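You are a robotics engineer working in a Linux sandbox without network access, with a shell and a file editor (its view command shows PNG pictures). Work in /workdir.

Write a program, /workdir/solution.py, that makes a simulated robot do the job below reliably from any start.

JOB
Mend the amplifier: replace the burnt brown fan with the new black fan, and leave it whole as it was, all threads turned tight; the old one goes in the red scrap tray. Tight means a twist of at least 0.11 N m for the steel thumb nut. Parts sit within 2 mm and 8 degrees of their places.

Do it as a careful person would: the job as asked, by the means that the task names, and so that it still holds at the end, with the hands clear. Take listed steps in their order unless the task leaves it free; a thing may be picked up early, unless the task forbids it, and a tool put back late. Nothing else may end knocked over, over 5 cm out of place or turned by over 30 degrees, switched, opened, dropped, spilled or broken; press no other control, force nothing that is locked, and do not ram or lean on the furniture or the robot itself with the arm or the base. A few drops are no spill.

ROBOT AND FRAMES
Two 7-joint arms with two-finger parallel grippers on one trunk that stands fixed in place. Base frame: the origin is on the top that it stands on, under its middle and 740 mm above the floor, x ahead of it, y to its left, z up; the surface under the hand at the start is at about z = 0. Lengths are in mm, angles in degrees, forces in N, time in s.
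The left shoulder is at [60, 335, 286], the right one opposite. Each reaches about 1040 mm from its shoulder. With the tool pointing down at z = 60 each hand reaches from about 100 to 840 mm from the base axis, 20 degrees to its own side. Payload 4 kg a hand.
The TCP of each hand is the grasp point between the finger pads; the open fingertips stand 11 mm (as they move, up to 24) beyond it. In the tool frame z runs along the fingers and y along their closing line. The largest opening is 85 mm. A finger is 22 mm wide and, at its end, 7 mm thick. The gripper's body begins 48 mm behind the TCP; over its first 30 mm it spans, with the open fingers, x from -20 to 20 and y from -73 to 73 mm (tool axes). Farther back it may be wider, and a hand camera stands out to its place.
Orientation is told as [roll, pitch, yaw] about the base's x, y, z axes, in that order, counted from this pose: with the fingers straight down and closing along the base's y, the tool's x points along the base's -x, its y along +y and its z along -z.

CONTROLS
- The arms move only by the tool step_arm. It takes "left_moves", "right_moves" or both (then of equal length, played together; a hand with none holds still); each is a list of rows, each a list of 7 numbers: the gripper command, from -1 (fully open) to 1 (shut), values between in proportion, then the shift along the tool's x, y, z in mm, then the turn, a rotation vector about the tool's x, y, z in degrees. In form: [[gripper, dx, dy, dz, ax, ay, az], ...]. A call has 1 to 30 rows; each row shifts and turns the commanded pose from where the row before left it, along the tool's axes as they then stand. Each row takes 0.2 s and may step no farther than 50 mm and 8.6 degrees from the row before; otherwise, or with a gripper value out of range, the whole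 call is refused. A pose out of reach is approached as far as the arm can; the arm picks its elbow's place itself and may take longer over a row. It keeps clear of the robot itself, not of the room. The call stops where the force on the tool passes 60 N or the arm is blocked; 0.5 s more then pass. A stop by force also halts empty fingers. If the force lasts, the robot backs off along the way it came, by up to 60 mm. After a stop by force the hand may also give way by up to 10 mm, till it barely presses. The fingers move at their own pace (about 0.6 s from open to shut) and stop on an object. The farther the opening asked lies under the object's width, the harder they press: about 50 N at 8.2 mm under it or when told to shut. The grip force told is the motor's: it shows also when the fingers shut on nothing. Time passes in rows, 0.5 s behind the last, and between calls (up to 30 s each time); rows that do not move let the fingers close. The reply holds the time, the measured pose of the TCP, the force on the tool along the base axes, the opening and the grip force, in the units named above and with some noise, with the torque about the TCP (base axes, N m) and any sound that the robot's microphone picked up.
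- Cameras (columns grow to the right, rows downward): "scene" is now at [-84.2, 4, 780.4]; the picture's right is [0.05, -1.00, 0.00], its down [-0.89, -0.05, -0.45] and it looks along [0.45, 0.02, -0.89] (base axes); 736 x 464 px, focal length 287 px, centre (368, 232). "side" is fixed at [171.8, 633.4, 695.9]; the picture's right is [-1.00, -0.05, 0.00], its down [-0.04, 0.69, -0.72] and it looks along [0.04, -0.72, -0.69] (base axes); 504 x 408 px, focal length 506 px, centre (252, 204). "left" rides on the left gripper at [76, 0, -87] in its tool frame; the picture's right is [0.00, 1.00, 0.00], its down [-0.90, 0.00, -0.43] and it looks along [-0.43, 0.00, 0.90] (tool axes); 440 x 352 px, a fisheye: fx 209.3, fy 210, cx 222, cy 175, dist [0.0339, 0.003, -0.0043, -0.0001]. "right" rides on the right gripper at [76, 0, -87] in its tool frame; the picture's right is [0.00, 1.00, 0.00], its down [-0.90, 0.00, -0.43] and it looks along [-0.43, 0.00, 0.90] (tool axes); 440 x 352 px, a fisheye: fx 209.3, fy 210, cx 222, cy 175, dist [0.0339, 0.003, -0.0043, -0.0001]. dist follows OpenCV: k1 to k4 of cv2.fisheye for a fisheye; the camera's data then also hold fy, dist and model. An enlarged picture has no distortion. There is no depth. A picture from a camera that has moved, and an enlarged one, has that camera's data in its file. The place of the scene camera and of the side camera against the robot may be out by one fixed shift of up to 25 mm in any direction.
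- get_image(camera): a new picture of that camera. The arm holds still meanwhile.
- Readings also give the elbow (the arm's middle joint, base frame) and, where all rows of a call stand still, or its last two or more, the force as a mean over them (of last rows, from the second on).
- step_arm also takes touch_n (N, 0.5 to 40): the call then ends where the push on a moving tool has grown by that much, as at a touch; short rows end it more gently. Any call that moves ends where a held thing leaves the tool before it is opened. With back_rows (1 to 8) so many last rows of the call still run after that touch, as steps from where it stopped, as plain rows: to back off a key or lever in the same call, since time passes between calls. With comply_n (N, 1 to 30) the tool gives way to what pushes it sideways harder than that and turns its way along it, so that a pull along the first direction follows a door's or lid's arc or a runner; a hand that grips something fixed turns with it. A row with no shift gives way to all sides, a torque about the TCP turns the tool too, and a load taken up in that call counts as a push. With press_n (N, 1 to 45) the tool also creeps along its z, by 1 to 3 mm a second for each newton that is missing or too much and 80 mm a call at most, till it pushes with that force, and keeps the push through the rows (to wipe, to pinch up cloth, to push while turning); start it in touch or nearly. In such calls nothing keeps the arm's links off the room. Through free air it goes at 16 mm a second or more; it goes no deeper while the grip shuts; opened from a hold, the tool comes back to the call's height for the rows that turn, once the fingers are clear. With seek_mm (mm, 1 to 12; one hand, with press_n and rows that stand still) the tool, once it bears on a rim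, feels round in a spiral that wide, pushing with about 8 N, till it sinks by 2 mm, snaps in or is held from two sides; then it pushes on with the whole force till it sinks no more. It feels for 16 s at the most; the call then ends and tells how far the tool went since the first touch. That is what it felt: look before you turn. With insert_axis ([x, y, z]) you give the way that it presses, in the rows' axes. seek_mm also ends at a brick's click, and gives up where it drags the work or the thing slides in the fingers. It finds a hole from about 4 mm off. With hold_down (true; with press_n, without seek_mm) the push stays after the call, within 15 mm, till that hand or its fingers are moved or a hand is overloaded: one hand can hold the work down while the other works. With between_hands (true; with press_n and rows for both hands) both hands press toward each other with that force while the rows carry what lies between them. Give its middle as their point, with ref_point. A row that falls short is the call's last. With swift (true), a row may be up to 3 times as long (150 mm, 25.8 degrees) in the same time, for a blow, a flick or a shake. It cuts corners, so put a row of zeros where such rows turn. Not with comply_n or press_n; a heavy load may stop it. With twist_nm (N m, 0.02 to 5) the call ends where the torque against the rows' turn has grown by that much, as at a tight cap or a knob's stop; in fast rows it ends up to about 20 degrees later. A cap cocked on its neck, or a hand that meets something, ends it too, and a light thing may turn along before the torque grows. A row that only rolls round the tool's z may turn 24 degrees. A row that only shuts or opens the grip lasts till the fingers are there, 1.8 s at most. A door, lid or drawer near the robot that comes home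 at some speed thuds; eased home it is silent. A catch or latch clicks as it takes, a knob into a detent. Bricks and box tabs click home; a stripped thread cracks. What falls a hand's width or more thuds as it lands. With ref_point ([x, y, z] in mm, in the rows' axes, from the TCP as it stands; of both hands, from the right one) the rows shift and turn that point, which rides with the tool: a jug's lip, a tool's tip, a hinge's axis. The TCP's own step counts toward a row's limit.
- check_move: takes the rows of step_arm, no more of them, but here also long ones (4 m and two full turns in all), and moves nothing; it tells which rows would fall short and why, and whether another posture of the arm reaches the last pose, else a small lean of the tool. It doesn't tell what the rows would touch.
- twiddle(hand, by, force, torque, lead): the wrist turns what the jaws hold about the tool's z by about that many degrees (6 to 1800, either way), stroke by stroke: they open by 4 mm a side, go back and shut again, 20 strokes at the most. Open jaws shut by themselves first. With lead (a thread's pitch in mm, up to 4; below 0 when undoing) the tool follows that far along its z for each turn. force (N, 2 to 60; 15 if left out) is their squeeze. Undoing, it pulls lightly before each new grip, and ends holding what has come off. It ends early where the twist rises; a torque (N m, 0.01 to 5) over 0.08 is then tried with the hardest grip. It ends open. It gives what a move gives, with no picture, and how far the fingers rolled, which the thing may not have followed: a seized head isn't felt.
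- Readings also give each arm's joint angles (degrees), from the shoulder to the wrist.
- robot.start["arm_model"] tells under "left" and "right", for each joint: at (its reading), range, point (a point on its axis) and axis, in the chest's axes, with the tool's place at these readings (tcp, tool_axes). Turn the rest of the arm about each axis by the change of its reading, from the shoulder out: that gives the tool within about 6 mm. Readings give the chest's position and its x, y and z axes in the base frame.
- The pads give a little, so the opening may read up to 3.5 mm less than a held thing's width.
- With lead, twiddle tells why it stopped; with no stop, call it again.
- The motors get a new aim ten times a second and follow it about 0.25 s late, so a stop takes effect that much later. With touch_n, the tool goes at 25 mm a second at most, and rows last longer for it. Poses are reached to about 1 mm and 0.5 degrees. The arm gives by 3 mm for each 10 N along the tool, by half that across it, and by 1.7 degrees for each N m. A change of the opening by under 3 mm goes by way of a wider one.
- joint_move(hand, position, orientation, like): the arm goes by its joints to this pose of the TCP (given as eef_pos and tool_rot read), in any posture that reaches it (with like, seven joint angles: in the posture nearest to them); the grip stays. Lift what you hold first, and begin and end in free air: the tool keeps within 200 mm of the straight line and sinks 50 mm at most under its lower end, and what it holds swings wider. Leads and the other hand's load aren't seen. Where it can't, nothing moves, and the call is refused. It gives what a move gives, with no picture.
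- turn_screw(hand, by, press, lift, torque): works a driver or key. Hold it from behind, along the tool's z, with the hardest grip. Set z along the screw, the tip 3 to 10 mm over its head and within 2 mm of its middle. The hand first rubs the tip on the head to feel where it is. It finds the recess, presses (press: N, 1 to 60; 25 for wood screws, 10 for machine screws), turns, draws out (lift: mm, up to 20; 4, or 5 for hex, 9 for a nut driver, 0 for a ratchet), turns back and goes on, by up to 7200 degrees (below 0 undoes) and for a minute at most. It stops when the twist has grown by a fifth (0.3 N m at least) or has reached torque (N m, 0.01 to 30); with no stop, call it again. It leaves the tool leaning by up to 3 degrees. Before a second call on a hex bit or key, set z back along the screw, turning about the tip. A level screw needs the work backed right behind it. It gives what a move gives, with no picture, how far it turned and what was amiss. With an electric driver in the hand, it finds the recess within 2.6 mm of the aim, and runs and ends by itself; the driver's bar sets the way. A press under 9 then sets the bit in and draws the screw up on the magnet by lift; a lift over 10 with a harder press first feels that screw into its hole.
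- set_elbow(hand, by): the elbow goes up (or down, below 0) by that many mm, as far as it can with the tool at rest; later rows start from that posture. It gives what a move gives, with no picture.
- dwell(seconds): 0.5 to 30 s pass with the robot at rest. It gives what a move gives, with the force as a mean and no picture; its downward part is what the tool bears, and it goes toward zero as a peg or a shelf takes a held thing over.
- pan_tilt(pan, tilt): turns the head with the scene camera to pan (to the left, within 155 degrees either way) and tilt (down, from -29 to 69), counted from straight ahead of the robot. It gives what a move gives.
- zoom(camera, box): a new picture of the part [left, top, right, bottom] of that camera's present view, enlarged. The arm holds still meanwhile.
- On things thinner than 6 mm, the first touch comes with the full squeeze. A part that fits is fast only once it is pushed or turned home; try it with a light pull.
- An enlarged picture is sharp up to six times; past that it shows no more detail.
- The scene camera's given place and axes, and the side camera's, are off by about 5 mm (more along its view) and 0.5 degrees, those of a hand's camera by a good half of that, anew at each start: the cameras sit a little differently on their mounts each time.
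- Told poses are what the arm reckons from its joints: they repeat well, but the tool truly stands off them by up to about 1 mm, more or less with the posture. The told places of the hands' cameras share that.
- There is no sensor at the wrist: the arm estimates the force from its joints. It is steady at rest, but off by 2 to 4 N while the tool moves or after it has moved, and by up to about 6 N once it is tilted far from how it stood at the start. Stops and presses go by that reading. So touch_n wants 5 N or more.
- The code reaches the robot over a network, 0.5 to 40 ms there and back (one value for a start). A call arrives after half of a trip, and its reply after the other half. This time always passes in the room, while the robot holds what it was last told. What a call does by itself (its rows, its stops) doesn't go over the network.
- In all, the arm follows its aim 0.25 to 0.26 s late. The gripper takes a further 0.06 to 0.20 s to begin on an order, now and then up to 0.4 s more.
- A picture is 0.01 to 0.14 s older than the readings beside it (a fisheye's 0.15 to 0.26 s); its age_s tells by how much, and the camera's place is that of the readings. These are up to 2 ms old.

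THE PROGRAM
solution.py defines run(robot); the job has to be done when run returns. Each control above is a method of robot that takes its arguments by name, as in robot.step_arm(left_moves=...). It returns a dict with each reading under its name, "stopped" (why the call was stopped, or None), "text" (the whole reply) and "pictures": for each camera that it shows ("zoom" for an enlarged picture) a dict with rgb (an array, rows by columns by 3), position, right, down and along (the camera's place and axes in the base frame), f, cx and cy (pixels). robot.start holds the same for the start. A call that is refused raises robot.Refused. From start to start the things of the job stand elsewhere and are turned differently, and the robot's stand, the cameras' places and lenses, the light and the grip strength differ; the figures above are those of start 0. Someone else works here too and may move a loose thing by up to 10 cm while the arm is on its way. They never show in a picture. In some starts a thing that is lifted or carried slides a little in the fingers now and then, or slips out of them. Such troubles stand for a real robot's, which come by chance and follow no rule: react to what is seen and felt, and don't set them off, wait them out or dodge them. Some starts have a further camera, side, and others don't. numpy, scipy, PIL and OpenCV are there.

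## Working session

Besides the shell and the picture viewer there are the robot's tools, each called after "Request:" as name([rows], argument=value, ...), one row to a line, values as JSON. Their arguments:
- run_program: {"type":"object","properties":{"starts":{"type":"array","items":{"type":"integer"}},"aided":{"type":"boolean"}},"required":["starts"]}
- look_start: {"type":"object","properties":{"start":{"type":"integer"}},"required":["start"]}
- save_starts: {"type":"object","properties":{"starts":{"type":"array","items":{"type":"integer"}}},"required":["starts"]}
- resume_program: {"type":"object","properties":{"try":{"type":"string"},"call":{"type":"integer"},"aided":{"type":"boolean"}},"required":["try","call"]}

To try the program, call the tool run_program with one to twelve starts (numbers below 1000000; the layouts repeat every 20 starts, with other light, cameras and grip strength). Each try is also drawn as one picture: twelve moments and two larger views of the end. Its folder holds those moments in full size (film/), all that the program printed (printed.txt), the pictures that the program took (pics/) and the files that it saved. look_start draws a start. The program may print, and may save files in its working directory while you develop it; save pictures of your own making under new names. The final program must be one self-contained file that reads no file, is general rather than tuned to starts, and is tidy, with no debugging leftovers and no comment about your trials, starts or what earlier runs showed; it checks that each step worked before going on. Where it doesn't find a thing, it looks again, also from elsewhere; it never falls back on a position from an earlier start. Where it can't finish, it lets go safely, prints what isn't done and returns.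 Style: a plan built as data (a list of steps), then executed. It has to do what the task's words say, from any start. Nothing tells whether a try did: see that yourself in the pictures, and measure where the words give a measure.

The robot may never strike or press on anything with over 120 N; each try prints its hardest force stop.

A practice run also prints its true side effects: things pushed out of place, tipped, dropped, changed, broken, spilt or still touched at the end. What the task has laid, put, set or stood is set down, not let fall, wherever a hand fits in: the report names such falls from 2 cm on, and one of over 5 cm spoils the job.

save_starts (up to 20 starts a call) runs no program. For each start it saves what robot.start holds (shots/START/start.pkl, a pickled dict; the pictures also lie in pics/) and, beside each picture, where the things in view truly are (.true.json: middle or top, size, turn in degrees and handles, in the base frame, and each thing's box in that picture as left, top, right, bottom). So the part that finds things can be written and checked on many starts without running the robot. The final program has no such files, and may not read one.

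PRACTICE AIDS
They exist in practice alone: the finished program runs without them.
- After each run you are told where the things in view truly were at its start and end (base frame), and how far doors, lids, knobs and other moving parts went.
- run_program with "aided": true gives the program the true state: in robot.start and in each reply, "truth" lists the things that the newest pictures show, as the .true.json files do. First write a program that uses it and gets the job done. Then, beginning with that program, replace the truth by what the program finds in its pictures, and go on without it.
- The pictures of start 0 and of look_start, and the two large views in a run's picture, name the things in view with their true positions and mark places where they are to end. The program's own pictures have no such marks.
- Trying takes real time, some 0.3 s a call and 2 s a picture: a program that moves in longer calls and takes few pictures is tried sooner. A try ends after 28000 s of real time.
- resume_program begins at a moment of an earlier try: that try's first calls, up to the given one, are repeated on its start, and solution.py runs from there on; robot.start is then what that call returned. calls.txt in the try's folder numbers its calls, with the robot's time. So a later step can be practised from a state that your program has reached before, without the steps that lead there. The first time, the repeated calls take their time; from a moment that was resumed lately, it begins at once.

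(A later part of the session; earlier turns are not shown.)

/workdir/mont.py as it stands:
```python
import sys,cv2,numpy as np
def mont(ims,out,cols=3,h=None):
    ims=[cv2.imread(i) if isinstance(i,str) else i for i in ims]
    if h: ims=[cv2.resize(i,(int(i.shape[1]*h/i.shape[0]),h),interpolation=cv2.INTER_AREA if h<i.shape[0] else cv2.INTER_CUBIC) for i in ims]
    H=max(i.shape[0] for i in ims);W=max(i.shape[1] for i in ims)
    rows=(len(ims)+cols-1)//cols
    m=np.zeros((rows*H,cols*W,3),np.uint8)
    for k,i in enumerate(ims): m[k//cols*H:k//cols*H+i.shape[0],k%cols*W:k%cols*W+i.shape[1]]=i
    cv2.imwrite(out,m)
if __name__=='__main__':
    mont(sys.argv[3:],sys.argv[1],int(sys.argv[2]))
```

Request:
run_program(starts=[35,24], aided=true)

```text
start 35: the program ran to its end; ended at 366 s after 241 calls; force stops 0; side effects: none; picture: runs/024_start35/film.png
truly, at the start (base frame, mm): new black fan middle [400.0, 183.0, 17.0], turned -155.0 degrees; grey fan guard middle [329.0, 20.0, 69.0], turned -90.0 degrees; steel thumb nut middle [309.0, 40.0, 82.0], turned -90.0 degrees; steel thumb nut middle [349.0, 0.0, 82.0], turned -90.0 degrees; burnt brown fan middle [329.0, 20.0, 55.0], turned -90.0 degrees; red scrap tray top [319.0, -195.0, 14.0], turned -90.0 degrees; amplifier heat sink middle [329.0, 20.0, 43.0], turned -90.0 degrees; beige work board middle [345.0, 52.0, 6.0], turned -97.0 degrees; red scrap tray middle [319.0, -194.0, 21.0], turned -90.0 degrees; red trackball ball middle [577.0, 332.0, 24.0], turned -12.0 degrees; small white dish middle [577.0, 332.0, 10.0], turned -12.0 degrees; folded teal t-shirt middle [330.0, -453.0, 29.0], turned -179.0 degrees; folded teal t-shirt middle [334.0, -459.0, 9.0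], turned 179.0 degrees
truly, at the end (base frame, mm): new black fan middle [400.0, 183.0, 17.0], turned -155.0 degrees; grey fan guard middle [344.0, 30.0, 69.0], turned -158.0 degrees; steel thumb nut middle [355.0, 56.0, 82.0], turned 57.0 degrees; steel thumb nut middle [333.0, 4.0, 82.0], turned 51.0 degrees; burnt brown fan middle [344.0, 30.0, 55.0], turned -158.0 degrees; red scrap tray top [319.0, -194.0, 14.0], turned -90.0 degrees; amplifier heat sink middle [344.0, 30.0, 43.0], turned -158.0 degrees; beige work board middle [345.0, 52.0, 6.0], turned -97.0 degrees; red scrap tray middle [319.0, -193.0, 21.0], turned -90.0 degrees; teal t-shirt middle [329.0, 518.0, 44.0], its own corners (two of the hem, then the upper outer ends) [[235.0, 510.0, 3.0], [339.0, 536.0, 2.0], [248.0, 392.0, 12.0], [260.0, 577.0, 1.0]], the middle of its top edge [438.0, 486.0, 4.0], 12% lying open; red trackball ball middle [577.0, 332.0, 24.0], turned -12.0 degrees; small white dish middle [577.0, 332.0, 10.0], turned -12.0 degrees
 1.00 at [350.8   27.3   44.72] yaw -49.3 tilt 0.3 ERR [-0.19  0.3  -0.28] yaw -0.3 (true tilt 0)
     settle 0: [ 0.16 -0.32 -0.29] [-0.1   0.2  -0.14] -> [ 0.16 -0.32 -0.29] [-0.1   0.2  -0.14] j [14.9, 61.1, -76.5, 92.9, 60.7, 76.8, -112.8]
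p 7 angle  100: nut-amp    98 amp -139 | z 0.2 0.3 0.3 0.3 (sink 0.0) | f -1.1 12.6 12.8 1.0 (drop -0.2) | t 0.03 0.11
p 7 angle  100: nut-amp  -163 amp -139 | z 0.3 1.2 1.1 1.1 (sink 0.1) | f -0.9 13.1 11.7 0.8 (drop 1.4) | t 0.02 0.14
p 7 angle  100: nut-amp   -63 amp -139 | z 0.5 -0.5 -0.6 -0.5 (sink 0.1) | f -1.1 10.9 11.5 -1.3 (drop -0.6) | t 0.00 0.08
p 7 angle -130: nut-amp   167 amp -139 | z 0.6 0.8 0.3 0.3 (sink 0.5) | f -1.0 12.3 11.9 -1.6 (drop 0.4) | t 0.04 0.07
p 7 angle -130: nut-amp    37 amp -139 | z 0.1 -0.0 -0.5 -0.5 (sink 0.5) | f -1.7 11.7 14.0 -0.5 (drop -2.3) | t 0.03 0.00
p 7 angle -130: nut-amp   -41 amp -139 | z -0.5 -0.5 -3.0 0.2 (sink 2.5) | f -0.4 13.6 6.1 -2.3 (drop 7.5) | t 0.12 0.23
p 7 angle -130: nut-amp  -102 amp -141 | z -0.3 0.1 -3.6 0.6 (sink 3.7) | f -1.1 12.0 7.2 -0.6 (drop 4.8) | t 0.09 0.19
p 7 angle -130: nut-amp  -112 amp -143 | z -0.5 -0.6 -3.4 -0.3 (sink 2.8) | f -1.1 12.9 6.3 -2.4 (drop 6.6) | t 0.12 -0.02
p 7 angle -130: nut-amp  -120 amp -145 | z -0.2 -0.0 -3.1 0.7 (sink 3.1) | f -1.1 10.7 5.7 -0.5 (drop 5.0) | t -0.05 0.26
p 7 angle -130: nut-amp  -123 amp -152 | z -0.3 0.1 -3.5 1.2 (sink 3.6) | f -1.3 10.3 5.5 -1.5 (drop 4.8) | t 0.08 0.16
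p 7 angle -130: nut-amp  -128 amp -153 | z 0.2 0.6 -3.7 0.9 (sink 4.3) | f -1.0 11.2 6.3 -0.5 (drop 4.9) | t 0.16 -0.12
p 7 angle -130: nut-amp  -145 amp -158 | z -0.2 -0.2 -3.6 1.4 (sink 3.4) | f 0.1 12.2 5.2 -1.9 (drop 7.0) | t 0.12 0.01
cpu 16
. . . . . . . . . . . . . . . . . . . . . . . . . . . . . . . . . . . . . . . . . . . . . . . . . . . . . . . . . . . . . . . . . . . . . . . . . . . . . . . . . . . . . . . . . . . . . . . . . . . . . . . . . . . . . . . . . . . . . . . . . . . . . . . . . . . . . . . . . . . . . . . . . . . . . . . . . . . . . . . . . . . . . . . . . . . . . . . . . . . . . . . . . . . . . . . . . . . . . . . . . . . . . . . . . . . . . . . . . . . . . . . . . . . . . . . . . . . . . . . . . . . . . . . . . . . . . . . . . . . . . . . . . . . . . . . . . . . . . . . . . . . . . . . . . . . . . . . . . . . . . . . . . . . . . . . . . . . . . . . . . . . . . . . . . . . . . . . . . . . . . . . . . . . . . . . . . . . . . . . . . . . . . . . . . . . . . . . . . . . . . . . . . . . . . . . . . . . . . . . .

start 24: the program ran to its end; ended at 367 s after 243 calls; force stops 0; side effects: none; picture: runs/024_start24/film.png
truly, at the start (base frame, mm): new black fan middle [237.0, 182.0, 17.0], turned 46.0 degrees; grey fan guard middle [329.0, 20.0, 69.0], turned -90.0 degrees; steel thumb nut middle [309.0, 40.0, 82.0], turned -90.0 degrees; steel thumb nut middle [349.0, 0.0, 82.0], turned -90.0 degrees; burnt brown fan middle [329.0, 20.0, 55.0], turned -90.0 degrees; red scrap tray top [319.0, -195.0, 13.0], turned -90.0 degrees; beige work board middle [360.0, 48.0, 6.0], turned -86.0 degrees; amplifier heat sink middle [329.0, 20.0, 43.0], turned -90.0 degrees; red scrap tray middle [319.0, -194.0, 20.0], turned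 -90.0 degrees; grey t-shirt middle [614.0, -448.0, 54.0], its own corners (two of the hem, then the upper outer ends) [[697.0, -487.0, 2.0], [673.0, -469.0, 2.0], [703.0, -400.0, 26.0], [692.0, -407.0, 1.0]], the middle of its top edge [584.0, -438.0, 88.0], 10% lying open; red trackball ball middle [568.0, 371.0, 24.0], turned -23.0 degrees; small white dish middle [568.0, 371.0, 10.0], turned -23.0 degrees; folded teal t-shirt middle [330.0, -453.0, 29.0], turned -179.0 degrees; folded teal t-shirt middle [334.0, -459.0, 9.0], turned 179.0 degrees; teal t-shirt middle [328.0, 518.0, 44.0], its own corners (two of the hem, then the upper outer ends) [[235.0, 510.0, 3.0], [339.0, 536.0, 2.0], [248.0, 392.0, 12.0], [260.0, 577.0, 1.0]], the middle of its top edge [438.0, 486.0, 4.0], 12% lying open
truly, at the end (base frame, mm): new black fan middle [237.0, 182.0, 17.0], turned 46.0 degrees; grey fan guard middle [336.0, 30.0, 69.0], turned -147.0 degrees; steel thumb nut middle [341.0, 58.0, 82.0], turned 62.0 degrees; steel thumb nut middle [330.0, 3.0, 82.0], turned 63.0 degrees; burnt brown fan middle [336.0, 30.0, 55.0], turned -147.0 degrees; red scrap tray top [319.0, -194.0, 13.0], turned -90.0 degrees; amplifier heat sink middle [336.0, 30.0, 43.0], turned -147.0 degrees; beige work board middle [360.0, 49.0, 6.0], turned -86.0 degrees; red scrap tray middle [319.0, -193.0, 20.0], turned -90.0 degrees; teal t-shirt middle [328.0, 518.0, 44.0], its own corners (two of the hem, then the upper outer ends) [[235.0, 510.0, 3.0], [339.0, 536.0, 2.0], [248.0, 392.0, 12.0], [260.0, 577.0, 1.0]], the middle of its top edge [438.0, 486.0, 4.0], 12% lying open; red trackball ball middle [568.0, 371.0, 24.0], turned -23.0 degrees; small white dish middle [568.0, 371.0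, 10.0], turned -23.0 degrees
1.00 at [343.73  27.51  44.36] yaw -36.4 tilt 0.7 ERR [-0.25  0.51 -0.64] yaw -0.4 (true tilt 0)
     settle 0: [-0.12  0.27  0.01] [ 0.1 -0.1 -0. ] -> [-0.12  0.27  0.01] [ 0.1 -0.1 -0. ] j [15.2, 63.5, -80.8, 94.5, 64.1, 79.7, -116.0]
p 7 angle  100: nut-amp    98 amp -126 | z 0.3 0.6 0.6 0.6 (sink 0.0) | f -0.1 14.6 15.3 1.8 (drop -0.7) | t 0.01 -0.13
p 7 angle  100: nut-amp  -159 amp -127 | z -0.7 -0.6 -0.8 -0.7 (sink 0.2) | f 0.1 13.2 13.3 -0.6 (drop -0.1) | t -0.18 -0.11
p 7 angle  100: nut-amp   -60 amp -127 | z -0.4 -0.3 -0.1 -0.1 (sink -0.2) | f 0.1 14.6 15.0 0.4 (drop -0.4) | t -0.10 -0.07
p 7 angle -130: nut-amp   171 amp -127 | z -0.2 -0.1 -0.5 -0.5 (sink 0.4) | f 0.3 12.6 12.0 0.1 (drop 0.6) | t -0.15 -0.25
p 7 angle -130: nut-amp    40 amp -127 | z -1.0 -1.0 -1.5 -1.5 (sink 0.5) | f 0.3 14.4 15.2 1.1 (drop -0.8) | t -0.03 -0.04
p 7 angle -130: nut-amp   -42 amp -127 | z -0.5 -0.4 -3.4 -1.3 (sink 3.0) | f 0.8 15.1 9.3 -0.3 (drop 5.8) | t -0.09 0.18
p 7 angle -130: nut-amp   -89 amp -130 | z -0.0 0.4 -3.6 1.2 (sink 4.0) | f 0.2 15.5 8.7 0.6 (drop 6.8) | t -0.14 0.04
p 7 angle -130: nut-amp  -105 amp -135 | z -0.3 0.1 -3.8 1.1 (sink 3.9) | f 0.3 14.4 5.2 1.6 (drop 9.2) | t -0.13 0.07
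p 7 angle -130: nut-amp  -128 amp -138 | z -0.4 -0.2 -3.7 0.6 (sink 3.5) | f 0.6 13.5 7.8 -0.2 (drop 5.7) | t -0.09 0.07
p 7 angle -130: nut-amp  -133 amp -140 | z -0.3 -0.1 -3.5 0.5 (sink 3.4) | f 0.8 11.6 8.9 1.9 (drop 2.7) | t 0.02 0.04
p 7 angle -130: nut-amp  -145 amp -145 | z 0.2 0.2 -3.7 -0.2 (sink 3.9) | f 1.6 13.0 7.2 0.4 (drop 5.8) | t -0.16 0.05
p 7 angle -130: nut-amp  -151 amp -147 | z -0.0 0.2 -3.7 0.2 (sink 3.9) | f 0.0 12.8 8.8 0.3 (drop 4.0) | t -0.05 0.19
cpu 15
. . . . . . . . . . . . . . . . . . . . . . . . . . . . . . . . . . . . . . . . . . . . . . . . . . . . . . . . . . . . . . . . . . . . . . . . . . . . . . . . . . . . . . . . . . . . . . . . . . . . . . . . . . . . . . . . . . . . . . . . . . . . . . . . . . . . . . . . . . . . . . . . . . . . . . . . . . . . . . . . . . . . . . . . . . . . . . . . . . . . . . . . . . . . . . . . . . . . . . . . . . . . . . . . . . . . . . . . . . . . . . . . . . . . . . . . . . . . . . . . . . . . . . . . . . . . . . . . . . . . . . . . . . . . . . . . . . . . . . . . . . . . . . . . . . . . . . . . . . . . . . . . . . . . . . . . . . . . . . . . . . . . . . . . . . . . . . . . . . . . . . . . . . . . . . . . . . . . . . . . . . . . . . . . . . . . . . . . . . . . . . . . . . . . . . . . . . . . . . . .
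```

```bash
cd /workdir && for s in 35 24; do grep -v '^\. \.' runs/024_start$s/printed.txt | grep -v 'score\|settle' | cut -c1-200; done
```

```text
p 5 angle  130: nut-amp   129 amp  -90 | z 0.1 0.1 0.2 0.2 (sink -0.1) | f -1.4 10.3 10.9 -0.6 (drop -0.6) | t 0.24 0.11
p 5 angle  130: nut-amp  -101 amp  -90 | z 0.1 0.1 0.2 0.2 (sink -0.1) | f -2.1 8.6 9.2 -1.6 (drop -0.6) | t 0.05 0.06
p 5 angle  130: nut-amp    29 amp  -90 | z -0.3 -0.0 0.2 0.2 (sink -0.2) | f -0.8 9.8 11.9 0.1 (drop -2.1) | t 0.10 0.03
p 5 angle  130: nut-amp   159 amp  -90 | z -0.1 -0.0 0.1 0.1 (sink -0.1) | f -1.0 10.7 10.2 -1.0 (drop 0.5) | t -0.07 -0.05
p 5 angle -130: nut-amp    29 amp  -90 | z -0.3 -0.3 -0.8 -0.4 (sink 0.5) | f -0.6 9.5 7.7 -2.2 (drop 1.8) | t -0.01 0.07
p 5 angle -130: nut-amp  -100 amp  -90 | z -0.0 0.1 -0.3 -0.3 (sink 0.4) | f -0.9 8.7 10.7 0.4 (drop -2.0) | t 0.08 0.08
p 5 angle -130: nut-amp   131 amp  -90 | z -0.2 -0.0 -0.2 -0.2 (sink 0.2) | f -1.2 9.7 7.5 -0.5 (drop 2.2) | t 0.06 0.05
p 5 angle -130: nut-amp     0 amp  -90 | z 0.1 0.4 0.2 0.3 (sink 0.2) | f -0.6 9.6 10.0 -0.9 (drop -0.4) | t 0.01 0.08
p 5 angle -130: nut-amp   -47 amp  -91 | z -0.0 0.1 -3.4 0.8 (sink 3.5) | f -0.8 10.0 2.9 -0.4 (drop 7.1) | t 0.07 0.18
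p 5 angle -130: nut-amp   -74 amp -106 | z -0.5 -1.0 -3.4 -0.2 (sink 2.4) | f -1.3 7.7 7.0 -2.0 (drop 0.7) | t 0.08 0.20
p 5 angle -130: nut-amp   -98 amp -105 | z -0.2 -0.6 -3.4 0.5 (sink 2.8) | f -0.7 8.8 6.3 -0.9 (drop 2.5) | t 0.11 0.09
p 5 angle -130: nut-amp  -111 amp -112 | z 0.2 0.2 -3.4 0.7 (sink 3.6) | f -0.2 9.5 5.1 -1.0 (drop 4.4) | t 0.09 0.11
p 5 angle -130: nut-amp  -120 amp -127 | z 0.1 0.2 -3.4 0.4 (sink 3.6) | f 0.2 8.2 3.3 -1.7 (drop 4.9) | t 0.12 0.35
p 5 angle -130: nut-amp  -130 amp -132 | z 0.3 0.3 -3.4 0.9 (sink 3.7) | f -1.3 10.8 1.7 -1.3 (drop 9.1) | t 0.24 0.15
p 5 angle -130: nut-amp  -143 amp -133 | z -0.6 -0.4 -3.3 -0.4 (sink 2.9) | f -0.4 10.4 5.3 -2.1 (drop 5.1) | t 0.04 0.28
p 5 angle -130: nut-amp  -152 amp -139 | z -0.1 -0.1 -3.4 -0.1 (sink 3.3) | f -0.4 10.3 1.4 -1.7 (drop 8.9) | t 0.05 0.30
p 7 angle  100: nut-amp    98 amp -139 | z 0.2 0.3 0.3 0.3 (sink 0.0) | f -1.1 12.6 12.8 1.0 (drop -0.2) | t 0.03 0.11
p 7 angle  100: nut-amp  -163 amp -139 | z 0.3 1.2 1.1 1.1 (sink 0.1) | f -0.9 13.1 11.7 0.8 (drop 1.4) | t 0.02 0.14
p 7 angle  100: nut-amp   -63 amp -139 | z 0.5 -0.5 -0.6 -0.5 (sink 0.1) | f -1.1 10.9 11.5 -1.3 (drop -0.6) | t 0.00 0.08
p 7 angle -130: nut-amp   167 amp -139 | z 0.6 0.8 0.3 0.3 (sink 0.5) | f -1.0 12.3 11.9 -1.6 (drop 0.4) | t 0.04 0.07
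p 7 angle -130: nut-amp    37 amp -139 | z 0.1 -0.0 -0.5 -0.5 (sink 0.5) | f -1.7 11.7 14.0 -0.5 (drop -2.3) | t 0.03 0.00
p 7 angle -130: nut-amp   -41 amp -139 | z -0.5 -0.5 -3.0 0.2 (sink 2.5) | f -0.4 13.6 6.1 -2.3 (drop 7.5) | t 0.12 0.23
p 7 angle -130: nut-amp  -102 amp -141 | z -0.3 0.1 -3.6 0.6 (sink 3.7) | f -1.1 12.0 7.2 -0.6 (drop 4.8) | t 0.09 0.19
p 7 angle -130: nut-amp  -112 amp -143 | z -0.5 -0.6 -3.4 -0.3 (sink 2.8) | f -1.1 12.9 6.3 -2.4 (drop 6.6) | t 0.12 -0.02
p 7 angle -130: nut-amp  -120 amp -145 | z -0.2 -0.0 -3.1 0.7 (sink 3.1) | f -1.1 10.7 5.7 -0.5 (drop 5.0) | t -0.05 0.26
p 7 angle -130: nut-amp  -123 amp -152 | z -0.3 0.1 -3.5 1.2 (sink 3.6) | f -1.3 10.3 5.5 -1.5 (drop 4.8) | t 0.08 0.16
p 7 angle -130: nut-amp  -128 amp -153 | z 0.2 0.6 -3.7 0.9 (sink 4.3) | f -1.0 11.2 6.3 -0.5 (drop 4.9) | t 0.16 -0.12
p 7 angle -130: nut-amp  -145 amp -158 | z -0.2 -0.2 -3.6 1.4 (sink 3.4) | f 0.1 12.2 5.2 -1.9 (drop 7.0) | t 0.12 0.01
cpu 16
p 5 angle  130: nut-amp   129 amp  -90 | z 0.3 -0.8 -0.5 -0.4 (sink -0.3) | f 0.0 10.5 11.2 0.4 (drop -0.7) | t -0.10 0.01
p 5 angle  130: nut-amp  -101 amp  -90 | z 0.3 0.5 0.6 0.6 (sink -0.1) | f -0.4 9.9 12.9 1.9 (drop -3.0) | t -0.23 -0.04
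p 5 angle  130: nut-amp    29 amp  -90 | z -0.0 0.1 0.2 0.2 (sink -0.1) | f 0.5 11.1 12.6 3.9 (drop -1.5) | t -0.17 -0.22
p 5 angle  130: nut-amp   159 amp  -90 | z -0.6 -0.7 -0.5 -0.4 (sink -0.2) | f 0.7 13.3 11.8 1.3 (drop 1.5) | t -0.06 0.00
p 5 angle -130: nut-amp    29 amp  -90 | z -0.5 -0.5 -0.9 -0.8 (sink 0.4) | f 1.0 11.8 8.7 -0.3 (drop 3.1) | t -0.02 -0.13
p 5 angle -130: nut-amp   -99 amp  -91 | z 0.3 0.2 -0.2 -0.1 (sink 0.4) | f -0.2 12.0 9.2 0.4 (drop 2.8) | t -0.16 -0.16
p 5 angle -130: nut-amp   130 amp  -91 | z -1.0 -1.1 -1.3 -1.3 (sink 0.2) | f 1.0 12.2 10.2 0.3 (drop 2.0) | t -0.03 -0.12
p 5 angle -130: nut-amp    -1 amp  -90 | z -0.0 -0.2 -0.6 -0.6 (sink 0.4) | f 1.5 10.4 12.1 1.1 (drop -1.7) | t -0.13 -0.15
p 5 angle -130: nut-amp   -64 amp  -91 | z 0.4 -0.7 -3.6 -0.0 (sink 2.9) | f 1.8 10.4 6.0 -0.7 (drop 4.4) | t -0.12 0.12
p 5 angle -130: nut-amp   -79 amp -104 | z 0.3 -0.0 -3.6 0.7 (sink 3.6) | f -0.2 11.1 5.0 -1.7 (drop 6.1) | t -0.14 0.16
p 5 angle -130: nut-amp  -101 amp -105 | z -0.7 -0.6 -3.6 -0.1 (sink 3.0) | f -1.2 12.2 6.7 -1.5 (drop 5.5) | t -0.11 0.13
p 5 angle -130: nut-amp  -113 amp -108 | z -0.0 0.1 -3.3 0.6 (sink 3.4) | f 0.1 11.7 4.3 1.0 (drop 7.4) | t -0.05 0.04
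p 5 angle -130: nut-amp  -124 amp -119 | z 0.1 0.2 -3.5 -0.0 (sink 3.7) | f 0.8 11.1 4.5 -0.3 (drop 6.6) | t -0.07 0.20
p 5 angle -130: nut-amp  -130 amp -122 | z 0.3 0.2 -3.6 0.8 (sink 3.8) | f 1.2 11.4 6.3 0.1 (drop 5.1) | t -0.14 -0.10
p 5 angle -130: nut-amp  -144 amp -124 | z -0.1 -0.3 -3.5 -2.9 (sink 3.2) | f -0.2 10.6 8.9 0.2 (drop 1.7) | t -0.16 0.00
p 5 angle -130: nut-amp  -150 amp -127 | z 0.3 0.3 -3.5 -2.2 (sink 3.8) | f 0.3 11.2 4.0 0.4 (drop 7.2) | t -0.08 -0.10
p 7 angle  100: nut-amp    98 amp -126 | z 0.3 0.6 0.6 0.6 (sink 0.0) | f -0.1 14.6 15.3 1.8 (drop -0.7) | t 0.01 -0.13
p 7 angle  100: nut-amp  -159 amp -127 | z -0.7 -0.6 -0.8 -0.7 (sink 0.2) | f 0.1 13.2 13.3 -0.6 (drop -0.1) | t -0.18 -0.11
p 7 angle  100: nut-amp   -60 amp -127 | z -0.4 -0.3 -0.1 -0.1 (sink -0.2) | f 0.1 14.6 15.0 0.4 (drop -0.4) | t -0.10 -0.07
p 7 angle -130: nut-amp   171 amp -127 | z -0.2 -0.1 -0.5 -0.5 (sink 0.4) | f 0.3 12.6 12.0 0.1 (drop 0.6) | t -0.15 -0.25
p 7 angle -130: nut-amp    40 amp -127 | z -1.0 -1.0 -1.5 -1.5 (sink 0.5) | f 0.3 14.4 15.2 1.1 (drop -0.8) | t -0.03 -0.04
p 7 angle -130: nut-amp   -42 amp -127 | z -0.5 -0.4 -3.4 -1.3 (sink 3.0) | f 0.8 15.1 9.3 -0.3 (drop 5.8) | t -0.09 0.18
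p 7 angle -130: nut-amp   -89 amp -130 | z -0.0 0.4 -3.6 1.2 (sink 4.0) | f 0.2 15.5 8.7 0.6 (drop 6.8) | t -0.14 0.04
p 7 angle -130: nut-amp  -105 amp -135 | z -0.3 0.1 -3.8 1.1 (sink 3.9) | f 0.3 14.4 5.2 1.6 (drop 9.2) | t -0.13 0.07
p 7 angle -130: nut-amp  -128 amp -138 | z -0.4 -0.2 -3.7 0.6 (sink 3.5) | f 0.6 13.5 7.8 -0.2 (drop 5.7) | t -0.09 0.07
p 7 angle -130: nut-amp  -133 amp -140 | z -0.3 -0.1 -3.5 0.5 (sink 3.4) | f 0.8 11.6 8.9 1.9 (drop 2.7) | t 0.02 0.04
p 7 angle -130: nut-amp  -145 amp -145 | z 0.2 0.2 -3.7 -0.2 (sink 3.9) | f 1.6 13.0 7.2 0.4 (drop 5.8) | t -0.16 0.05
p 7 angle -130: nut-amp  -151 amp -147 | z -0.0 0.2 -3.7 0.2 (sink 3.9) | f 0.0 12.8 8.8 0.3 (drop 4.0) | t -0.05 0.19
cpu 15
```

```bash
cd /workdir && for d in runs/021_*; do echo "### $d"; grep -v '^\. \.' $d/printed.txt | grep -i 'Trying\|left the tool\|HELD\|Not done\|mended' | sed 's/score/s/; s/ERR.*//; s/ at \[.*inhand/ /' | cut -c1-130 | awk '{printf "%s\n",$0}' | grep -v 'nut HELD s [01]\.[0-9]* *\[ *-\?0\.[0-9]* *-\?0\.[0-9]* *-\(9\|10\)\.' | head -30; done | head -210
```

```text
### runs/021_start21
  #52 129s first nut HELD s 0.98  [ -0.    -0.01 -11.12] [-0.03  0.2 ] 
  #92 235s second nut HELD s 0.85  [-0.01  0.   -7.93] [-0.35  0.57] 
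  #118 260s guard HELD s 0.92  [ -0.25  -0.1  -14.98] [ 0.36 -0.64] 
  #150 293s old fan HELD s 0.94  [  0.28   0.13 -10.05] [ 0.38 -0.14] 
  #181 325s new fan HELD s 0.78  [ 0.1   0.   -8.42] [0.22 0.66] 
  #208 354s guard HELD s 0.88  [  0.05   0.03 -15.78] [-0.18 -0.46] 
  #237 387s first nut HELD s 0.93  [-0.34 -0.01 -8.97] [-0.03  0.67] 
The amplifier is mended.
### runs/021_start22
  #54 129s first nut HELD s 0.95  [  0.     0.01 -11.83] [-0.    0.44] 
Trying to undo the second nut: the second nut found no ground.
Trying to undo the second nut: the second nut found no ground.
Trying to undo the second nut: the second nut found no ground.
  #144 292s guard HELD s 0.90  [  0.26   0.11 -15.17] [-0.19 -0.34] 
  #176 324s old fan HELD s 0.92  [ -0.75   0.2  -11.8 ] [ 0.13 -1.09] 
  #207 356s new fan HELD s 0.80  [-0.65  0.3  -7.3 ] [-0.32 -0.26] 
  #233 385s step_arm: stopped in row 7 (right hand): the held thing left the tool; the commanded pose is now the measured one
Trying to put the guard back: the guard slipped out of the fingers.
Trying to put the guard back: the guard wasn't found.
Trying to put the guard back: the guard wasn't found.
Trying to put the guard back: the guard wasn't found.
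Trying to put the guard back: the guard wasn't found.
Trying to put the guard back: the guard wasn't found.
Not done: put the guard back; screw the first nut tight; screw the second nut tight; look the work over.
### runs/021_start23
  #94 236s second nut HELD s 0.82  [ 0.   -0.02 -7.56] [-0.16  0.55] 
  #118 260s guard HELD s 0.91  [ -0.14   0.08 -15.07] [ 0.04 -0.71] 
Trying to lay the old fan in the scrap tray: the amplifier is no longer where it was.
  #162 304s old fan HELD s 0.95  [ 0.51  0.16 -9.6 ] [ 0.2  -0.72] 
  #193 335s new fan HELD s 0.74  [-0.57  0.34 -8.33] [-0.29  0.12] 
  #218 362s guard HELD s 0.80  [  0.     0.22 -15.03] [-0.42 -0.61] 
  #309 540s second nut HELD s 0.93  [ -0.1   -0.   -11.26] [-0.19  0.01] 
The amplifier is mended.
### runs/021_start24
  #95 241s second nut HELD s 0.81  [-0.    0.01 -8.13] [ 0.44 -0.  ] 
  #119 265s guard HELD s 0.94  [ -0.02   0.59 -14.49] [-0.14 -0.5 ] 
  #149 295s old fan HELD s 0.93  [-0.35  0.47 -8.76] [ 0.07 -0.54] 
  #178 326s new fan HELD s 0.79  [ 0.55  0.5  -9.65] [-0.32 -0.77] 
  #204 354s guard HELD s 0.87  [ -0.5    0.25 -14.75] [ 0.01 -0.29] 
  #233 389s first nut HELD s 0.93  [ 0.05  0.01 -8.94] [ 0.54 -0.31] 
The amplifier is mended.
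### runs/021_start25
  #120 267s guard HELD s 0.92  [ -0.06   0.06 -14.07] [ 0.07 -0.66] 
  #156 304s old fan HELD s 0.91  [ 0.18 -0.1  -8.64] [ 0.19 -0.11] 
  #185 333s new fan HELD s 0.75  [-0.25 -0.18 -8.67] [-0.09  0.69] 
Trying to fit the new fan: the new fan found nothing to stand on.
  #196 346s new fan HELD s 0.74  [-0.12 -0.11 -8.59] [0.02 0.62] 
  #220 375s step_arm: stopped in row 9 (right hand): the held thing left the tool; the commanded pose is now the measured one
Trying to put the guard back: the guard slipped out of the fingers.
  #240 396s step_arm: stopped in row 6 (right hand): the held thing left the tool; the commanded pose is now the measured one
Trying to put the guard back: the guard slipped out of the fingers.
Trying to put the guard back: the guard wasn't found.
Trying to put the guard back: the guard wasn't found.
Trying to put the guard back: the guard wasn't found.
Trying to put the guard back: the guard wasn't found.
Not done: put the guard back; screw the first nut tight; screw the second nut tight; look the work over.
### runs/021_start26
  #118 272s guard HELD s 0.90  [  1.37   0.03 -13.54] [-0.18 -0.05] 
  #148 303s old fan HELD s 0.94  [ 0.4  -0.14 -8.57] [ 0.14 -0.81] 
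  #180 335s new fan HELD s 0.76  [ 0.32 -0.35 -8.66] [0.41 0.34] 
  #205 362s guard HELD s 0.91  [  0.28  -0.22 -15.78] [ 0.4  -0.29] 
The amplifier is mended.
### runs/021_start27
  #52 127s first nut HELD s 0.92  [  0.01   0.01 -12.59] [-0.   -0.34] 
  #92 232s second nut HELD s 0.83  [-0.    0.01 -7.54] [0.39 0.25] 
  #119 259s guard HELD s 0.96  [  0.27   0.01 -14.72] [ 0.14 -0.08] 
  #149 288s old fan HELD s 0.95  [-1.05 -0.14 -9.  ] [-0.11 -0.51] 
  #177 315s new fan HELD s 0.78  [ 0.32  0.09 -9.16] [ 0.21 -0.26] 
  #205 344s guard HELD s 0.85  [ -0.72   0.01 -14.5 ] [ 0.15 -0.72] 
  #296 516s second nut HELD s 0.82  [ 0.37  0.01 -8.91] [ 0.46 -0.12] 
The amplifier is mended.
### runs/021_start29
  #94 238s second nut HELD s 0.79  [ 0.  -0.  -8.5] [-0.15  0.76] 
  #119 264s guard HELD s 0.93  [ -0.87  -0.05 -15.37] [ 0.12 -0.38] 
  #149 296s old fan HELD s 0.95  [ 0.93  0.18 -9.62] [ 0.03 -0.79] 
  #180 328s new fan HELD s 0.77  [ 0.74  0.22 -7.93] [-0.5   0.81] 
  #208 358s guard HELD s 0.88  [ -0.35  -0.01 -15.23] [-0.04 -0.1 ] 
The amplifier is mended.
### runs/021_start30
Trying to find the things: the guard wasn't seen from all sides.
Trying to find the things: the guard wasn't seen from all sides.
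Trying to find the things: the guard wasn't seen from all sides.
Trying to find the things: the guard wasn't seen from all sides.
Trying to find the things: the guard wasn't seen from all sides.
Trying to find the things: the guard wasn't seen from all sides.
Not done: find the things; undo the first nut; undo the second nut; lift off the guard; lay the old fan in the scrap tray; fit the
### runs/021_start35
  #93 235s second nut HELD s 0.78  [-0.   -0.   -7.18] [0.18 0.06] 
  #119 260s guard HELD s 0.93  [ -1.39   0.03 -14.58] [ 0.26 -0.62] 
Trying to lay the old fan in the scrap tray: the amplifier is no longer where it was.
  #162 304s old fan HELD s 0.95  [-0.24  0.25 -9.04] [-0.02 -0.53] 
  #192 334s new fan HELD s 0.74  [  0.13   0.45 -11.91] [ 0.04 -0.18] 
  #218 362s guard HELD s 0.88  [  0.32   0.35 -15.12] [-0.05  0.65] 
  #251 399s first nut HELD s 0.96  [-0.59 -0.01 -8.21] [0.08 0.28] 
  #311 553s second nut HELD s 0.93  [-0.14  0.01 -8.57] [ 0.24 -0.38] 
The amplifier is mended.
### runs/021_start37
  #52 128s first nut HELD s 0.94  [ -0.    -0.   -11.09] [-0.15  0.17] 
  #92 235s second nut HELD s 0.88  [ 0.01 -0.01 -8.26] [-0.09  0.5 ] 
  #118 260s guard HELD s 0.92  [ -0.68  -0.15 -15.12] [ 0.25 -0.24] 
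  #153 295s old fan HELD s 0.90  [-0.14  0.04 -8.99] [-0.11 -0.84] 
  #183 325s new fan HELD s 0.80  [ 1.25  0.08 -9.42] [ 0.62 -0.37] 
  #210 356s guard HELD s 0.89  [ -0.48   0.01 -14.58] [ 0.53 -0.36] 
  #297 528s second nut HELD s 0.96  [-0.43 -0.   -8.98] [0.07 0.28] 
The amplifier is mended.
### runs/021_start38
  #117 261s guard HELD s 0.95  [  0.17   0.19 -15.15] [ 0.08 -0.81] 
  #149 293s old fan HELD s 0.96  [-0.24  0.08 -9.42] [-0.15 -0.58] 
  #181 326s new fan HELD s 0.81  [-0.21  0.03 -9.37] [-0.48  0.91] 
  #208 354s guard HELD s 0.90  [  0.73  -0.1  -15.81] [ 0.1  -0.23] 
The amplifier is mended.
```

```bash
cd /workdir && grep -v '^\. \.' runs/021_start25/printed.txt | sed -n '/put the guard back/,$p' | cut -c1-190 | head -24; sed -n '208,243p' runs/021_start25/calls.txt | tr '\n' ';'; echo; grep -v '^\. \.' runs/021_start22/printed.txt | sed -n '/put the guard back/,$p' | cut -c1-190 | head -12;  sed -n '220,236p' runs/021_start22/calls.txt | tr '\n' ';'; cat show.sh sum.sh sub.py; cat dev.py
```

```text
== put the guard back  #205 358s
  #208 360s guard score 1.00 at [182.14  86.47   7.99] yaw -123.5 tilt 0.5 ERR [ 0.16  1.5  -0.01] yaw 0.5 (true tilt 0)
  #214 366s guard score 0.99 at [181.97  86.07   8.11] yaw -123.5 tilt 0.1 ERR [-0.03  1.06  0.11] yaw 0.5 (true tilt 0)
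     settle 0: [ 0.26 -0.41 -0.21] [0.13 0.06 0.09] -> [ 0.26 -0.41 -0.21] [0.13 0.06 0.09] j [90.4, 41.2, 25.0, 109.8, -29.1, 35.0, 9.8]
  #220 375s step_arm: stopped in row 9 (right hand): the held thing left the tool; the commanded pose is now the measured one
Trying to put the guard back: the guard slipped out of the fingers.
  #222 378s set_elbow: right hand out of reach, approached as far as the arm can: row 1
== put the guard back  #222 378s
  #228 381s guard score 0.97 at [175.56 105.01   8.8 ] yaw 32.7 tilt 0.5 ERR [0.56 2.04 0.8 ] yaw -0.3 (true tilt 0)
  #234 388s guard score 0.99 at [175.68 103.97   7.14] yaw 32.7 tilt 0.2 ERR [ 0.7   0.98 -0.86] yaw -0.3 (true tilt 0)
     settle 0: [ 0.27 -0.31  0.4 ] [ 0.11 -0.07 -0.14] -> [ 0.27 -0.31  0.4 ] [ 0.11 -0.07 -0.14] j [86.4, 41.3, 17.3, 106.3, -20.5, 35.0, 66.6]
  #240 396s step_arm: stopped in row 6 (right hand): the held thing left the tool; the commanded pose is now the measured one
Trying to put the guard back: the guard slipped out of the fingers.
  #242 398s set_elbow: right hand out of reach, approached as far as the arm can: row 1
== put the guard back  #242 398s
Trying to put the guard back: the guard wasn't found.
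  #265 418s set_elbow: right hand out of reach, approached as far as the arm can: row 1
== put the guard back  #265 418s
Trying to put the guard back: the guard wasn't found.
  #288 439s set_elbow: right hand out of reach, approached as far as the arm can: row 1
== put the guard back  #288 439s
Trying to put the guard back: the guard wasn't found.
  #311 461s set_elbow: right hand out of reach, approached as far as the arm can: row 1
== put the guard back  #311 461s
208 360.1 s zoom;209 360.4 s check_move;210 361.8 s step_arm;211 362.7 s step_arm;212 364.2 s step_arm;213 366.4 s step_arm;214 366.4 s zoom;215 367.9 s step_arm;216 369.5 s step_arm;217 370.8 s step_arm;218 372.4 s step_arm;219 372.4 s check_move;220 374.9 s step_arm;221 375.8 s step_arm;222 377.9 s set_elbow;223 377.9 s check_move;224 378.8 s step_arm;225 378.8 s get_image;226 380.1 s check_move;227 381.0 s step_arm;228 381.1 s zoom;229 381.4 s check_move;230 383.3 s step_arm;231 384.2 s step_arm;232 385.7 s step_arm;233 387.6 s step_arm;234 387.6 s zoom;235 389.1 s step_arm;236 391.0 s step_arm;237 392.3 s step_arm;238 393.8 s step_arm;239 393.8 s check_move;240 395.5 s step_arm;241 396.4 s step_arm;242 397.6 s set_elbow;243 397.6 s check_move;
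== put the guard back  #217 368s
  #220 370s guard score 1.00 at [413.39  16.38  15.5 ] yaw -0.8 tilt 0.2 ERR [0.38 0.38 0.5 ] yaw 0.2 (true tilt 0)
  #225 375s guard score 1.00 at [412.92  16.25  14.6 ] yaw -0.9 tilt 0.4 ERR [-0.1   0.25 -0.4 ] yaw 0.1 (true tilt 0)
     settle 2: [-0.34 -0.96 -0.1 ] [-0.06 -0.15  0.24] -> [-0.46 -0.15 -0.2 ] [ 0.14  0.15 -0.16] j [46.7, 43.7, 4.1, 95.9, -4.8, 40.7, -40.7]
  #233 385s step_arm: stopped in row 7 (right hand): the held thing left the tool; the commanded pose is now the measured one
Trying to put the guard back: the guard slipped out of the fingers.
  #235 386s set_elbow: right hand out of reach, approached as far as the arm can: row 1
== put the guard back  #235 386s
Trying to put the guard back: the guard wasn't found.
  #258 408s set_elbow: right hand out of reach, approached as far as the arm can: row 1
== put the guard back  #258 408s
Trying to put the guard back: the guard wasn't found.
220 370.2 s zoom;221 370.6 s check_move;222 372.0 s step_arm;223 373.3 s step_arm;224 375.4 s step_arm;225 375.4 s zoom;226 376.5 s step_arm;227 377.5 s step_arm;228 378.8 s step_arm;229 380.4 s step_arm;230 381.5 s step_arm;231 382.9 s step_arm;232 382.9 s check_move;233 384.7 s step_arm;234 385.6 s step_arm;235 386.4 s set_elbow;236 386.4 s check_move;#!/bin/bash
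grep -v -e '^\. \. ' -e '^\.\.\.\.' -e '^$' /workdir/runs/$1/printed.txt | sed -e 's/  */ /g' -e 's/amplifier/amp/' -e 's/score //' -e 's/(true tilt \([0-9]*\))/tt\1/' -e 's/\[ /[/g' | cut -c1-${2:-200}
#!/bin/bash
for d in /workdir/runs/$1_*; do n=$(basename $d); echo "## $n $(grep -c . $d/calls.txt) calls $(tail -1 $d/calls.txt | cut -d' ' -f2)s: $(grep -h -e 'is mended' -e 'Not done' -e Error $d/printed.txt | cut -c1-100)"
./show.sh $n 170 | grep -e '^Trying' -e '^Getting' -e 'left the tool' -e 'heard' ${2:+-e "$2"} | head -${3:-8}; done
def sub(path, pairs):
    s=open(path).read()
    for a,b in pairs:
        assert s.count(a)==1,(path,s.count(a),a)
        s=s.replace(a,b)
    open(path,'w').write(s)
def between(path,a,b,new):
    s=open(path).read(); i=s.index(a); j=s.index(b,i) if b else len(s)
    open(path,'w').write(s[:i]+new+s[j:])
import glob,pickle,numpy as np,cv2
from mont import mont
np.set_printoptions(precision=2,suppress=True,linewidth=200)
def load(*names):
    g={}
    for f in sorted(glob.glob('/workdir/src/*.py')):
        if not names or f.split('/')[-1][0] in names: exec(compile(open(f).read(),f,'exec'),g)
    return g
def draw(g,view,model,T,own=(),reach=0.5,gain=1.4,scale=1):
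    im=(255*(view.rgb[:,:,::-1]/255)**(1/gain)).astype(np.uint8).copy()
    im=cv2.resize(im,None,fx=scale,fy=scale,interpolation=cv2.INTER_CUBIC)
    m,n=g['match_edges'](view,model,T,reach,view.hidden_by+[(T,l,h) for l,h in own])
    px=view.project(g['apply'](T,m[:,:3])); miss=((px*m[:,3:5]).sum(1)-m[:,5])/m[:,6]
    for p,e in zip(px,miss): cv2.circle(im,tuple(np.round(((p+.5)*scale-.5)*16).astype(int)),16,(0,255,0) if abs(e)<.3 else (0,0,255),-1,cv2.LINE_AA,4)
    return im
def resid(g,view,model,T,own=(),reach=0.6):
    out=[]
    for e in model:
        m,n=g['match_edges'](view,[e],T,reach,view.hidden_by+[(T,l,h) for l,h in own])
        if len(m)==0: out.append('-');continue
        px=view.project(g['apply'](T,m[:,:3])); miss=-((px*m[:,3:5]).sum(1)-m[:,5])/m[:,6]
        out.append('%+.2f/%.2f(%d/%d)'%(np.median(miss),1.48*np.median(np.abs(miss-np.median(miss))),len(m),n))
    return ' '.join(out)
```

```bash
cd /workdir && for d in runs/*; do grep -H -B1 -A2 'left the tool' $d/printed.txt 2>/dev/null | grep -e 'Trying' -e 'left the tool' -e 'slipped' | cut -c1-170; done | head -50; echo; ls runs | cut -d_ -f1 | sort | uniq -c | tr '\n' ' '; cat x2.py
```

```text
runs/016_start10/printed.txt:  #160 318s step_arm: heard: thud | stopped in row 9 (right hand): the held thing left the tool; the commanded pose is now the measured one
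runs/016_start10/printed.txt-Trying to fit the new fan: the new fan slipped out of the fingers.
runs/016_start5/printed.txt:  #226 403s step_arm: stopped in row 13 (right hand): the held thing left the tool; the commanded pose is now the measured one
runs/016_start5/printed.txt:  #228 409s step_arm: stopped in row 11 (right hand): the held thing left the tool; the commanded pose is now the measured one
runs/016_start5/printed.txt-Trying to screw the first nut tight: the nut isn't between the fingers.
runs/021_start22/printed.txt:  #233 385s step_arm: stopped in row 7 (right hand): the held thing left the tool; the commanded pose is now the measured one
runs/021_start22/printed.txt-Trying to put the guard back: the guard slipped out of the fingers.
runs/021_start25/printed.txt:  #220 375s step_arm: stopped in row 9 (right hand): the held thing left the tool; the commanded pose is now the measured one
runs/021_start25/printed.txt-Trying to put the guard back: the guard slipped out of the fingers.
runs/021_start25/printed.txt:  #240 396s step_arm: stopped in row 6 (right hand): the held thing left the tool; the commanded pose is now the measured one
runs/021_start25/printed.txt-Trying to put the guard back: the guard slipped out of the fingers.

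      1 002       1 003       1 004       1 005       1 006       4 007       1 008       1 009       1 010       1 011       1 012       1 013       1 014       3 015      12 016       1 017       1 018       3 019       3 020      12 021       2 022       2 023       2 024 def _drop(job, thing, pace, k):
    hand=job.hand; R=job.robot
    hand.rise(job.cruise)
    a=job.amplifier.position
    side={'first nut':1,'second nut':-1,'guard':1,'old fan':1}[thing.name]
    p0=np.array([a[0]+{'first nut':30,'second nut':60,'guard':-50,'old fan':50}[thing.name],a[1]+side*(105 if 'nut' in thing.name else 170),job.cruise])
    d=np.array([1,0.2*k,0])*(-1)**k
    hand.travel(hand.at(p0-d*pace*2.5,20*k),job.cruise)
    rows=hand.rows_to(level(d*pace*5)@hand.pose,pace)
    hand.opening=thing.shape.width+12; load=hand.load; hand.load=None
    for r in rows[1:]: r[0]=hand.row()[0]
    hand.send(rows); hand.send([hand.row()]*10); hand.open(85)
    thing.place(level([*p0[:2],job.ground+thing.shape.height],yaw_of(thing.pose)))
    r=R.get_image(camera='scene')
    t=min((t for t in r['truth'] if t['name']==_NAMES[thing.name][0]),key=lambda t:np.linalg.norm(np.array(t['centre'])-thing.position))
    print('DROP',thing,'pace',pace,'from',p0,'->',t)
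    if t['tilt']>20:
        for spin in (-100,0,100):
            job.hover(hand,np.array(t['centre']),spin); v=hand.close_view(np.array(t['centre']),thing.shape.radius+22)
            job.note(thing,v,None,0.0); hand.wide_view()
        thing.place(level(t['centre'])); return False
    thing.place(level(np.array(t['centre'])+UP*thing.shape.height/2,yaw_of(thing.pose)))
    return True
def _exp(robot):
    job=Job(robot); job.survey()
    for thing,pace,n in ((job.nuts[0],30,4),(job.nuts[1],14,4),(job.guard,30,3),(job.old_fan,30,3)):
        try:
            (job.unscrew if thing.shape is NUT else job.lift_off)(thing)
            for k in range(n):
                if not _drop(job,thing,pace,k): break
                if k<n-1: job.pick_up(thing)
        except Trouble as e: print('TROUBLE',e); job.back_off()
_run=_exp
```

```bash
cd /workdir && for d in runs/01[3-9]_* runs/021*; do echo -n "$(basename $d): "; grep 'HELD' $d/printed.txt | sed -E 's/^ *#[0-9]+ ([0-9]+)s (.*) HELD score ([0-9.]+).*inhand \[ *([-0-9.]+) +([-0-9.]+) +([-0-9.]+) *\].*/\2=\6/; s/first nut/n1/; s/second nut/n2/; s/old fan/of/; s/new fan/nf/; s/guard/G/' | cut -c1-14 | tr '\n' ' '; grep -c 'left the tool' $d/printed.txt; done
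```

```text
013_start2: 0
014_start2: n1=-10.84 n2=-10.42 G=-15.15 of=-9.86 0
015_start0: 0
015_start2: n1=-10.17 n2=-9.58 G=-15.5 of=-14.15 nf=-13.34 G=-14.19 n1=-10.12 n1=-10.75 n1=-10.49 n1=-10.74 n1=-10.57 n2=-9.83 n2=-10.16 n2=-11.1 n2=-11.55 n2=-10.06 n2=-10.36 n2=-10.05 n2=-10.34 n2=-10.5 n2=-10.82 n2=-10.74 n2=-11.14 0
015_start9: 0
016_start0: n1=-11.07 n2=-10.33 G=-14.68 of=-10.94 0
016_start1: n1=-10.69 n2=-9.48 G=-15.02 of=-13. nf=-8.79 G=-18.09 n1=-18.13 n1=-18.19 n1=-8.57 n2=-9.81 0
016_start10: n1=-10.61 n2=-10.19 G=-14.96 of=-9.38 nf=-9.58 G=-13.86 G=-18.55 n1=-15.29 n1=-15.68 n1=-16.08 n1=-16.2 n1=-16.5 n1=-17.15 1
016_start11: n1=-10.15 n2=-9.8 G=-15.04 of=-10.19 nf=-9.11 G=-16.55 n1=-11.92 n1=-12.32 n1=-14.76 n2=-10.88 n2=-10.76 0
016_start12: n1=-10.73 n2=-9.72 G=-16.58 of=-9.01 nf=-8.36 G=-14.99 n1=-12.49 n1=-14.63 n2=-9.85 n2=-9.98 n2=-10.02 0
016_start13: n1=-10.62 n2=-9.71 G=-15.59 of=-9.21 nf=-8.72 G=-14.85 n1=-10.2 0
016_start3: n1=-10.49 n2=-10.24 G=-14.77 of=-9.58 nf=-10.26 G=-15.81 n1=-16.43 0
016_start4: n1=-10.55 n2=-9.54 G=-16.07 of=-10.46 nf=-7.86 G=-14.42 n1=-12.62 n1=-12.98 n1=-13. n1=-13.01 n1=-13.3 n1=-13.75 0
016_start5: n1=-10.48 n2=-9.43 G=-15.55 of=-8.84 nf=-9.4 G=-13.96 n1=-17.52 n1=-21.96 2
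016_start7: n1=-11.09 n2=-10.18 G=-15.27 of=-10.75 nf=-10.41 G=-15.24 n1=-9.09 n1=-9.23 n1=-9.12 n1=-9.75 0
016_start8: n1=-10.37 n2=-9.24 G=-15.64 of=-10.22 nf=-8.15 G=-14.65 n1=-9.31 n1=-9.35 n2=-18.16 n2=-15.98 n2=-10.62 0
016_start9: n1=-10.69 n2=-9.75 G=-15.56 of=-9.82 nf=-8.24 G=-15.24 n1=-9.02 n2=-9.08 n2=-9.28 n2=-9.16 0
017_start0: 0
018_start0: 0
019_start0: n1=-10.43 n2=-9.13 G=-15.72 of=-9.76 nf=-8.67 G=-14.57 n1=-8.8 n1=-8.96 n1=-8.78 n2=-8.89 0
019_start10: n1=-9.72 n2=-6.87 G=-15.12 of=-9.72 nf=-9.98 nf=-14.07 G=-14.29 n1=-10.88 0
019_start14: n1=-10.84 n2=-8.3 G=-15.52 of=-11.58 nf=-9.45 G=-14.06 n1=-9.86 n2=-9. 0
021_start21: n1=-11.12 n2=-7.93 G=-14.98 of=-10.05 nf=-8.42 G=-15.78 n1=-8.97 n2=-9. 0
021_start22: n1=-11.83 n2=-9.16 n2=-9. n2=-9.03 n2=-9.16 G=-15.17 of=-11.8 nf=-7.3 1
021_start23: n1=-10.66 n2=-7.56 G=-15.07 of=-9.6 nf=-8.33 G=-15.03 n1=-9.49 n2=-11.26 0
021_start24: n1=-9.73 n2=-8.13 G=-14.49 of=-8.76 nf=-9.65 G=-14.75 n1=-8.94 n2=-9.5 0
021_start25: n1=-9.81 n2=-9.52 G=-14.07 of=-8.64 nf=-8.67 nf=-8.59 2
021_start26: n1=-10.78 n2=-9.22 G=-13.54 of=-8.57 nf=-8.66 G=-15.78 n1=-10.22 n2=-10.67 0
021_start27: n1=-12.59 n2=-7.54 G=-14.72 of=-9. nf=-9.16 G=-14.5 n1=-9.04 n2=-8.91 0
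021_start29: n1=-10.68 n2=-8.5 G=-15.37 of=-9.62 nf=-7.93 G=-15.23 n1=-9.82 n2=-9.5 0
021_start30: 0
021_start35: n1=-9.58 n2=-7.18 G=-14.58 of=-9.04 nf=-11.91 G=-15.12 n1=-8.21 n2=-8.57 0
021_start37: n1=-11.09 n2=-8.26 G=-15.12 of=-8.99 nf=-9.42 G=-14.58 n1=-9.43 n2=-8.98 0
021_start38: n1=-9.56 n2=-9.56 G=-15.15 of=-9.42 nf=-9.37 G=-15.81 n1=-10.92 n2=-10.73 0
```

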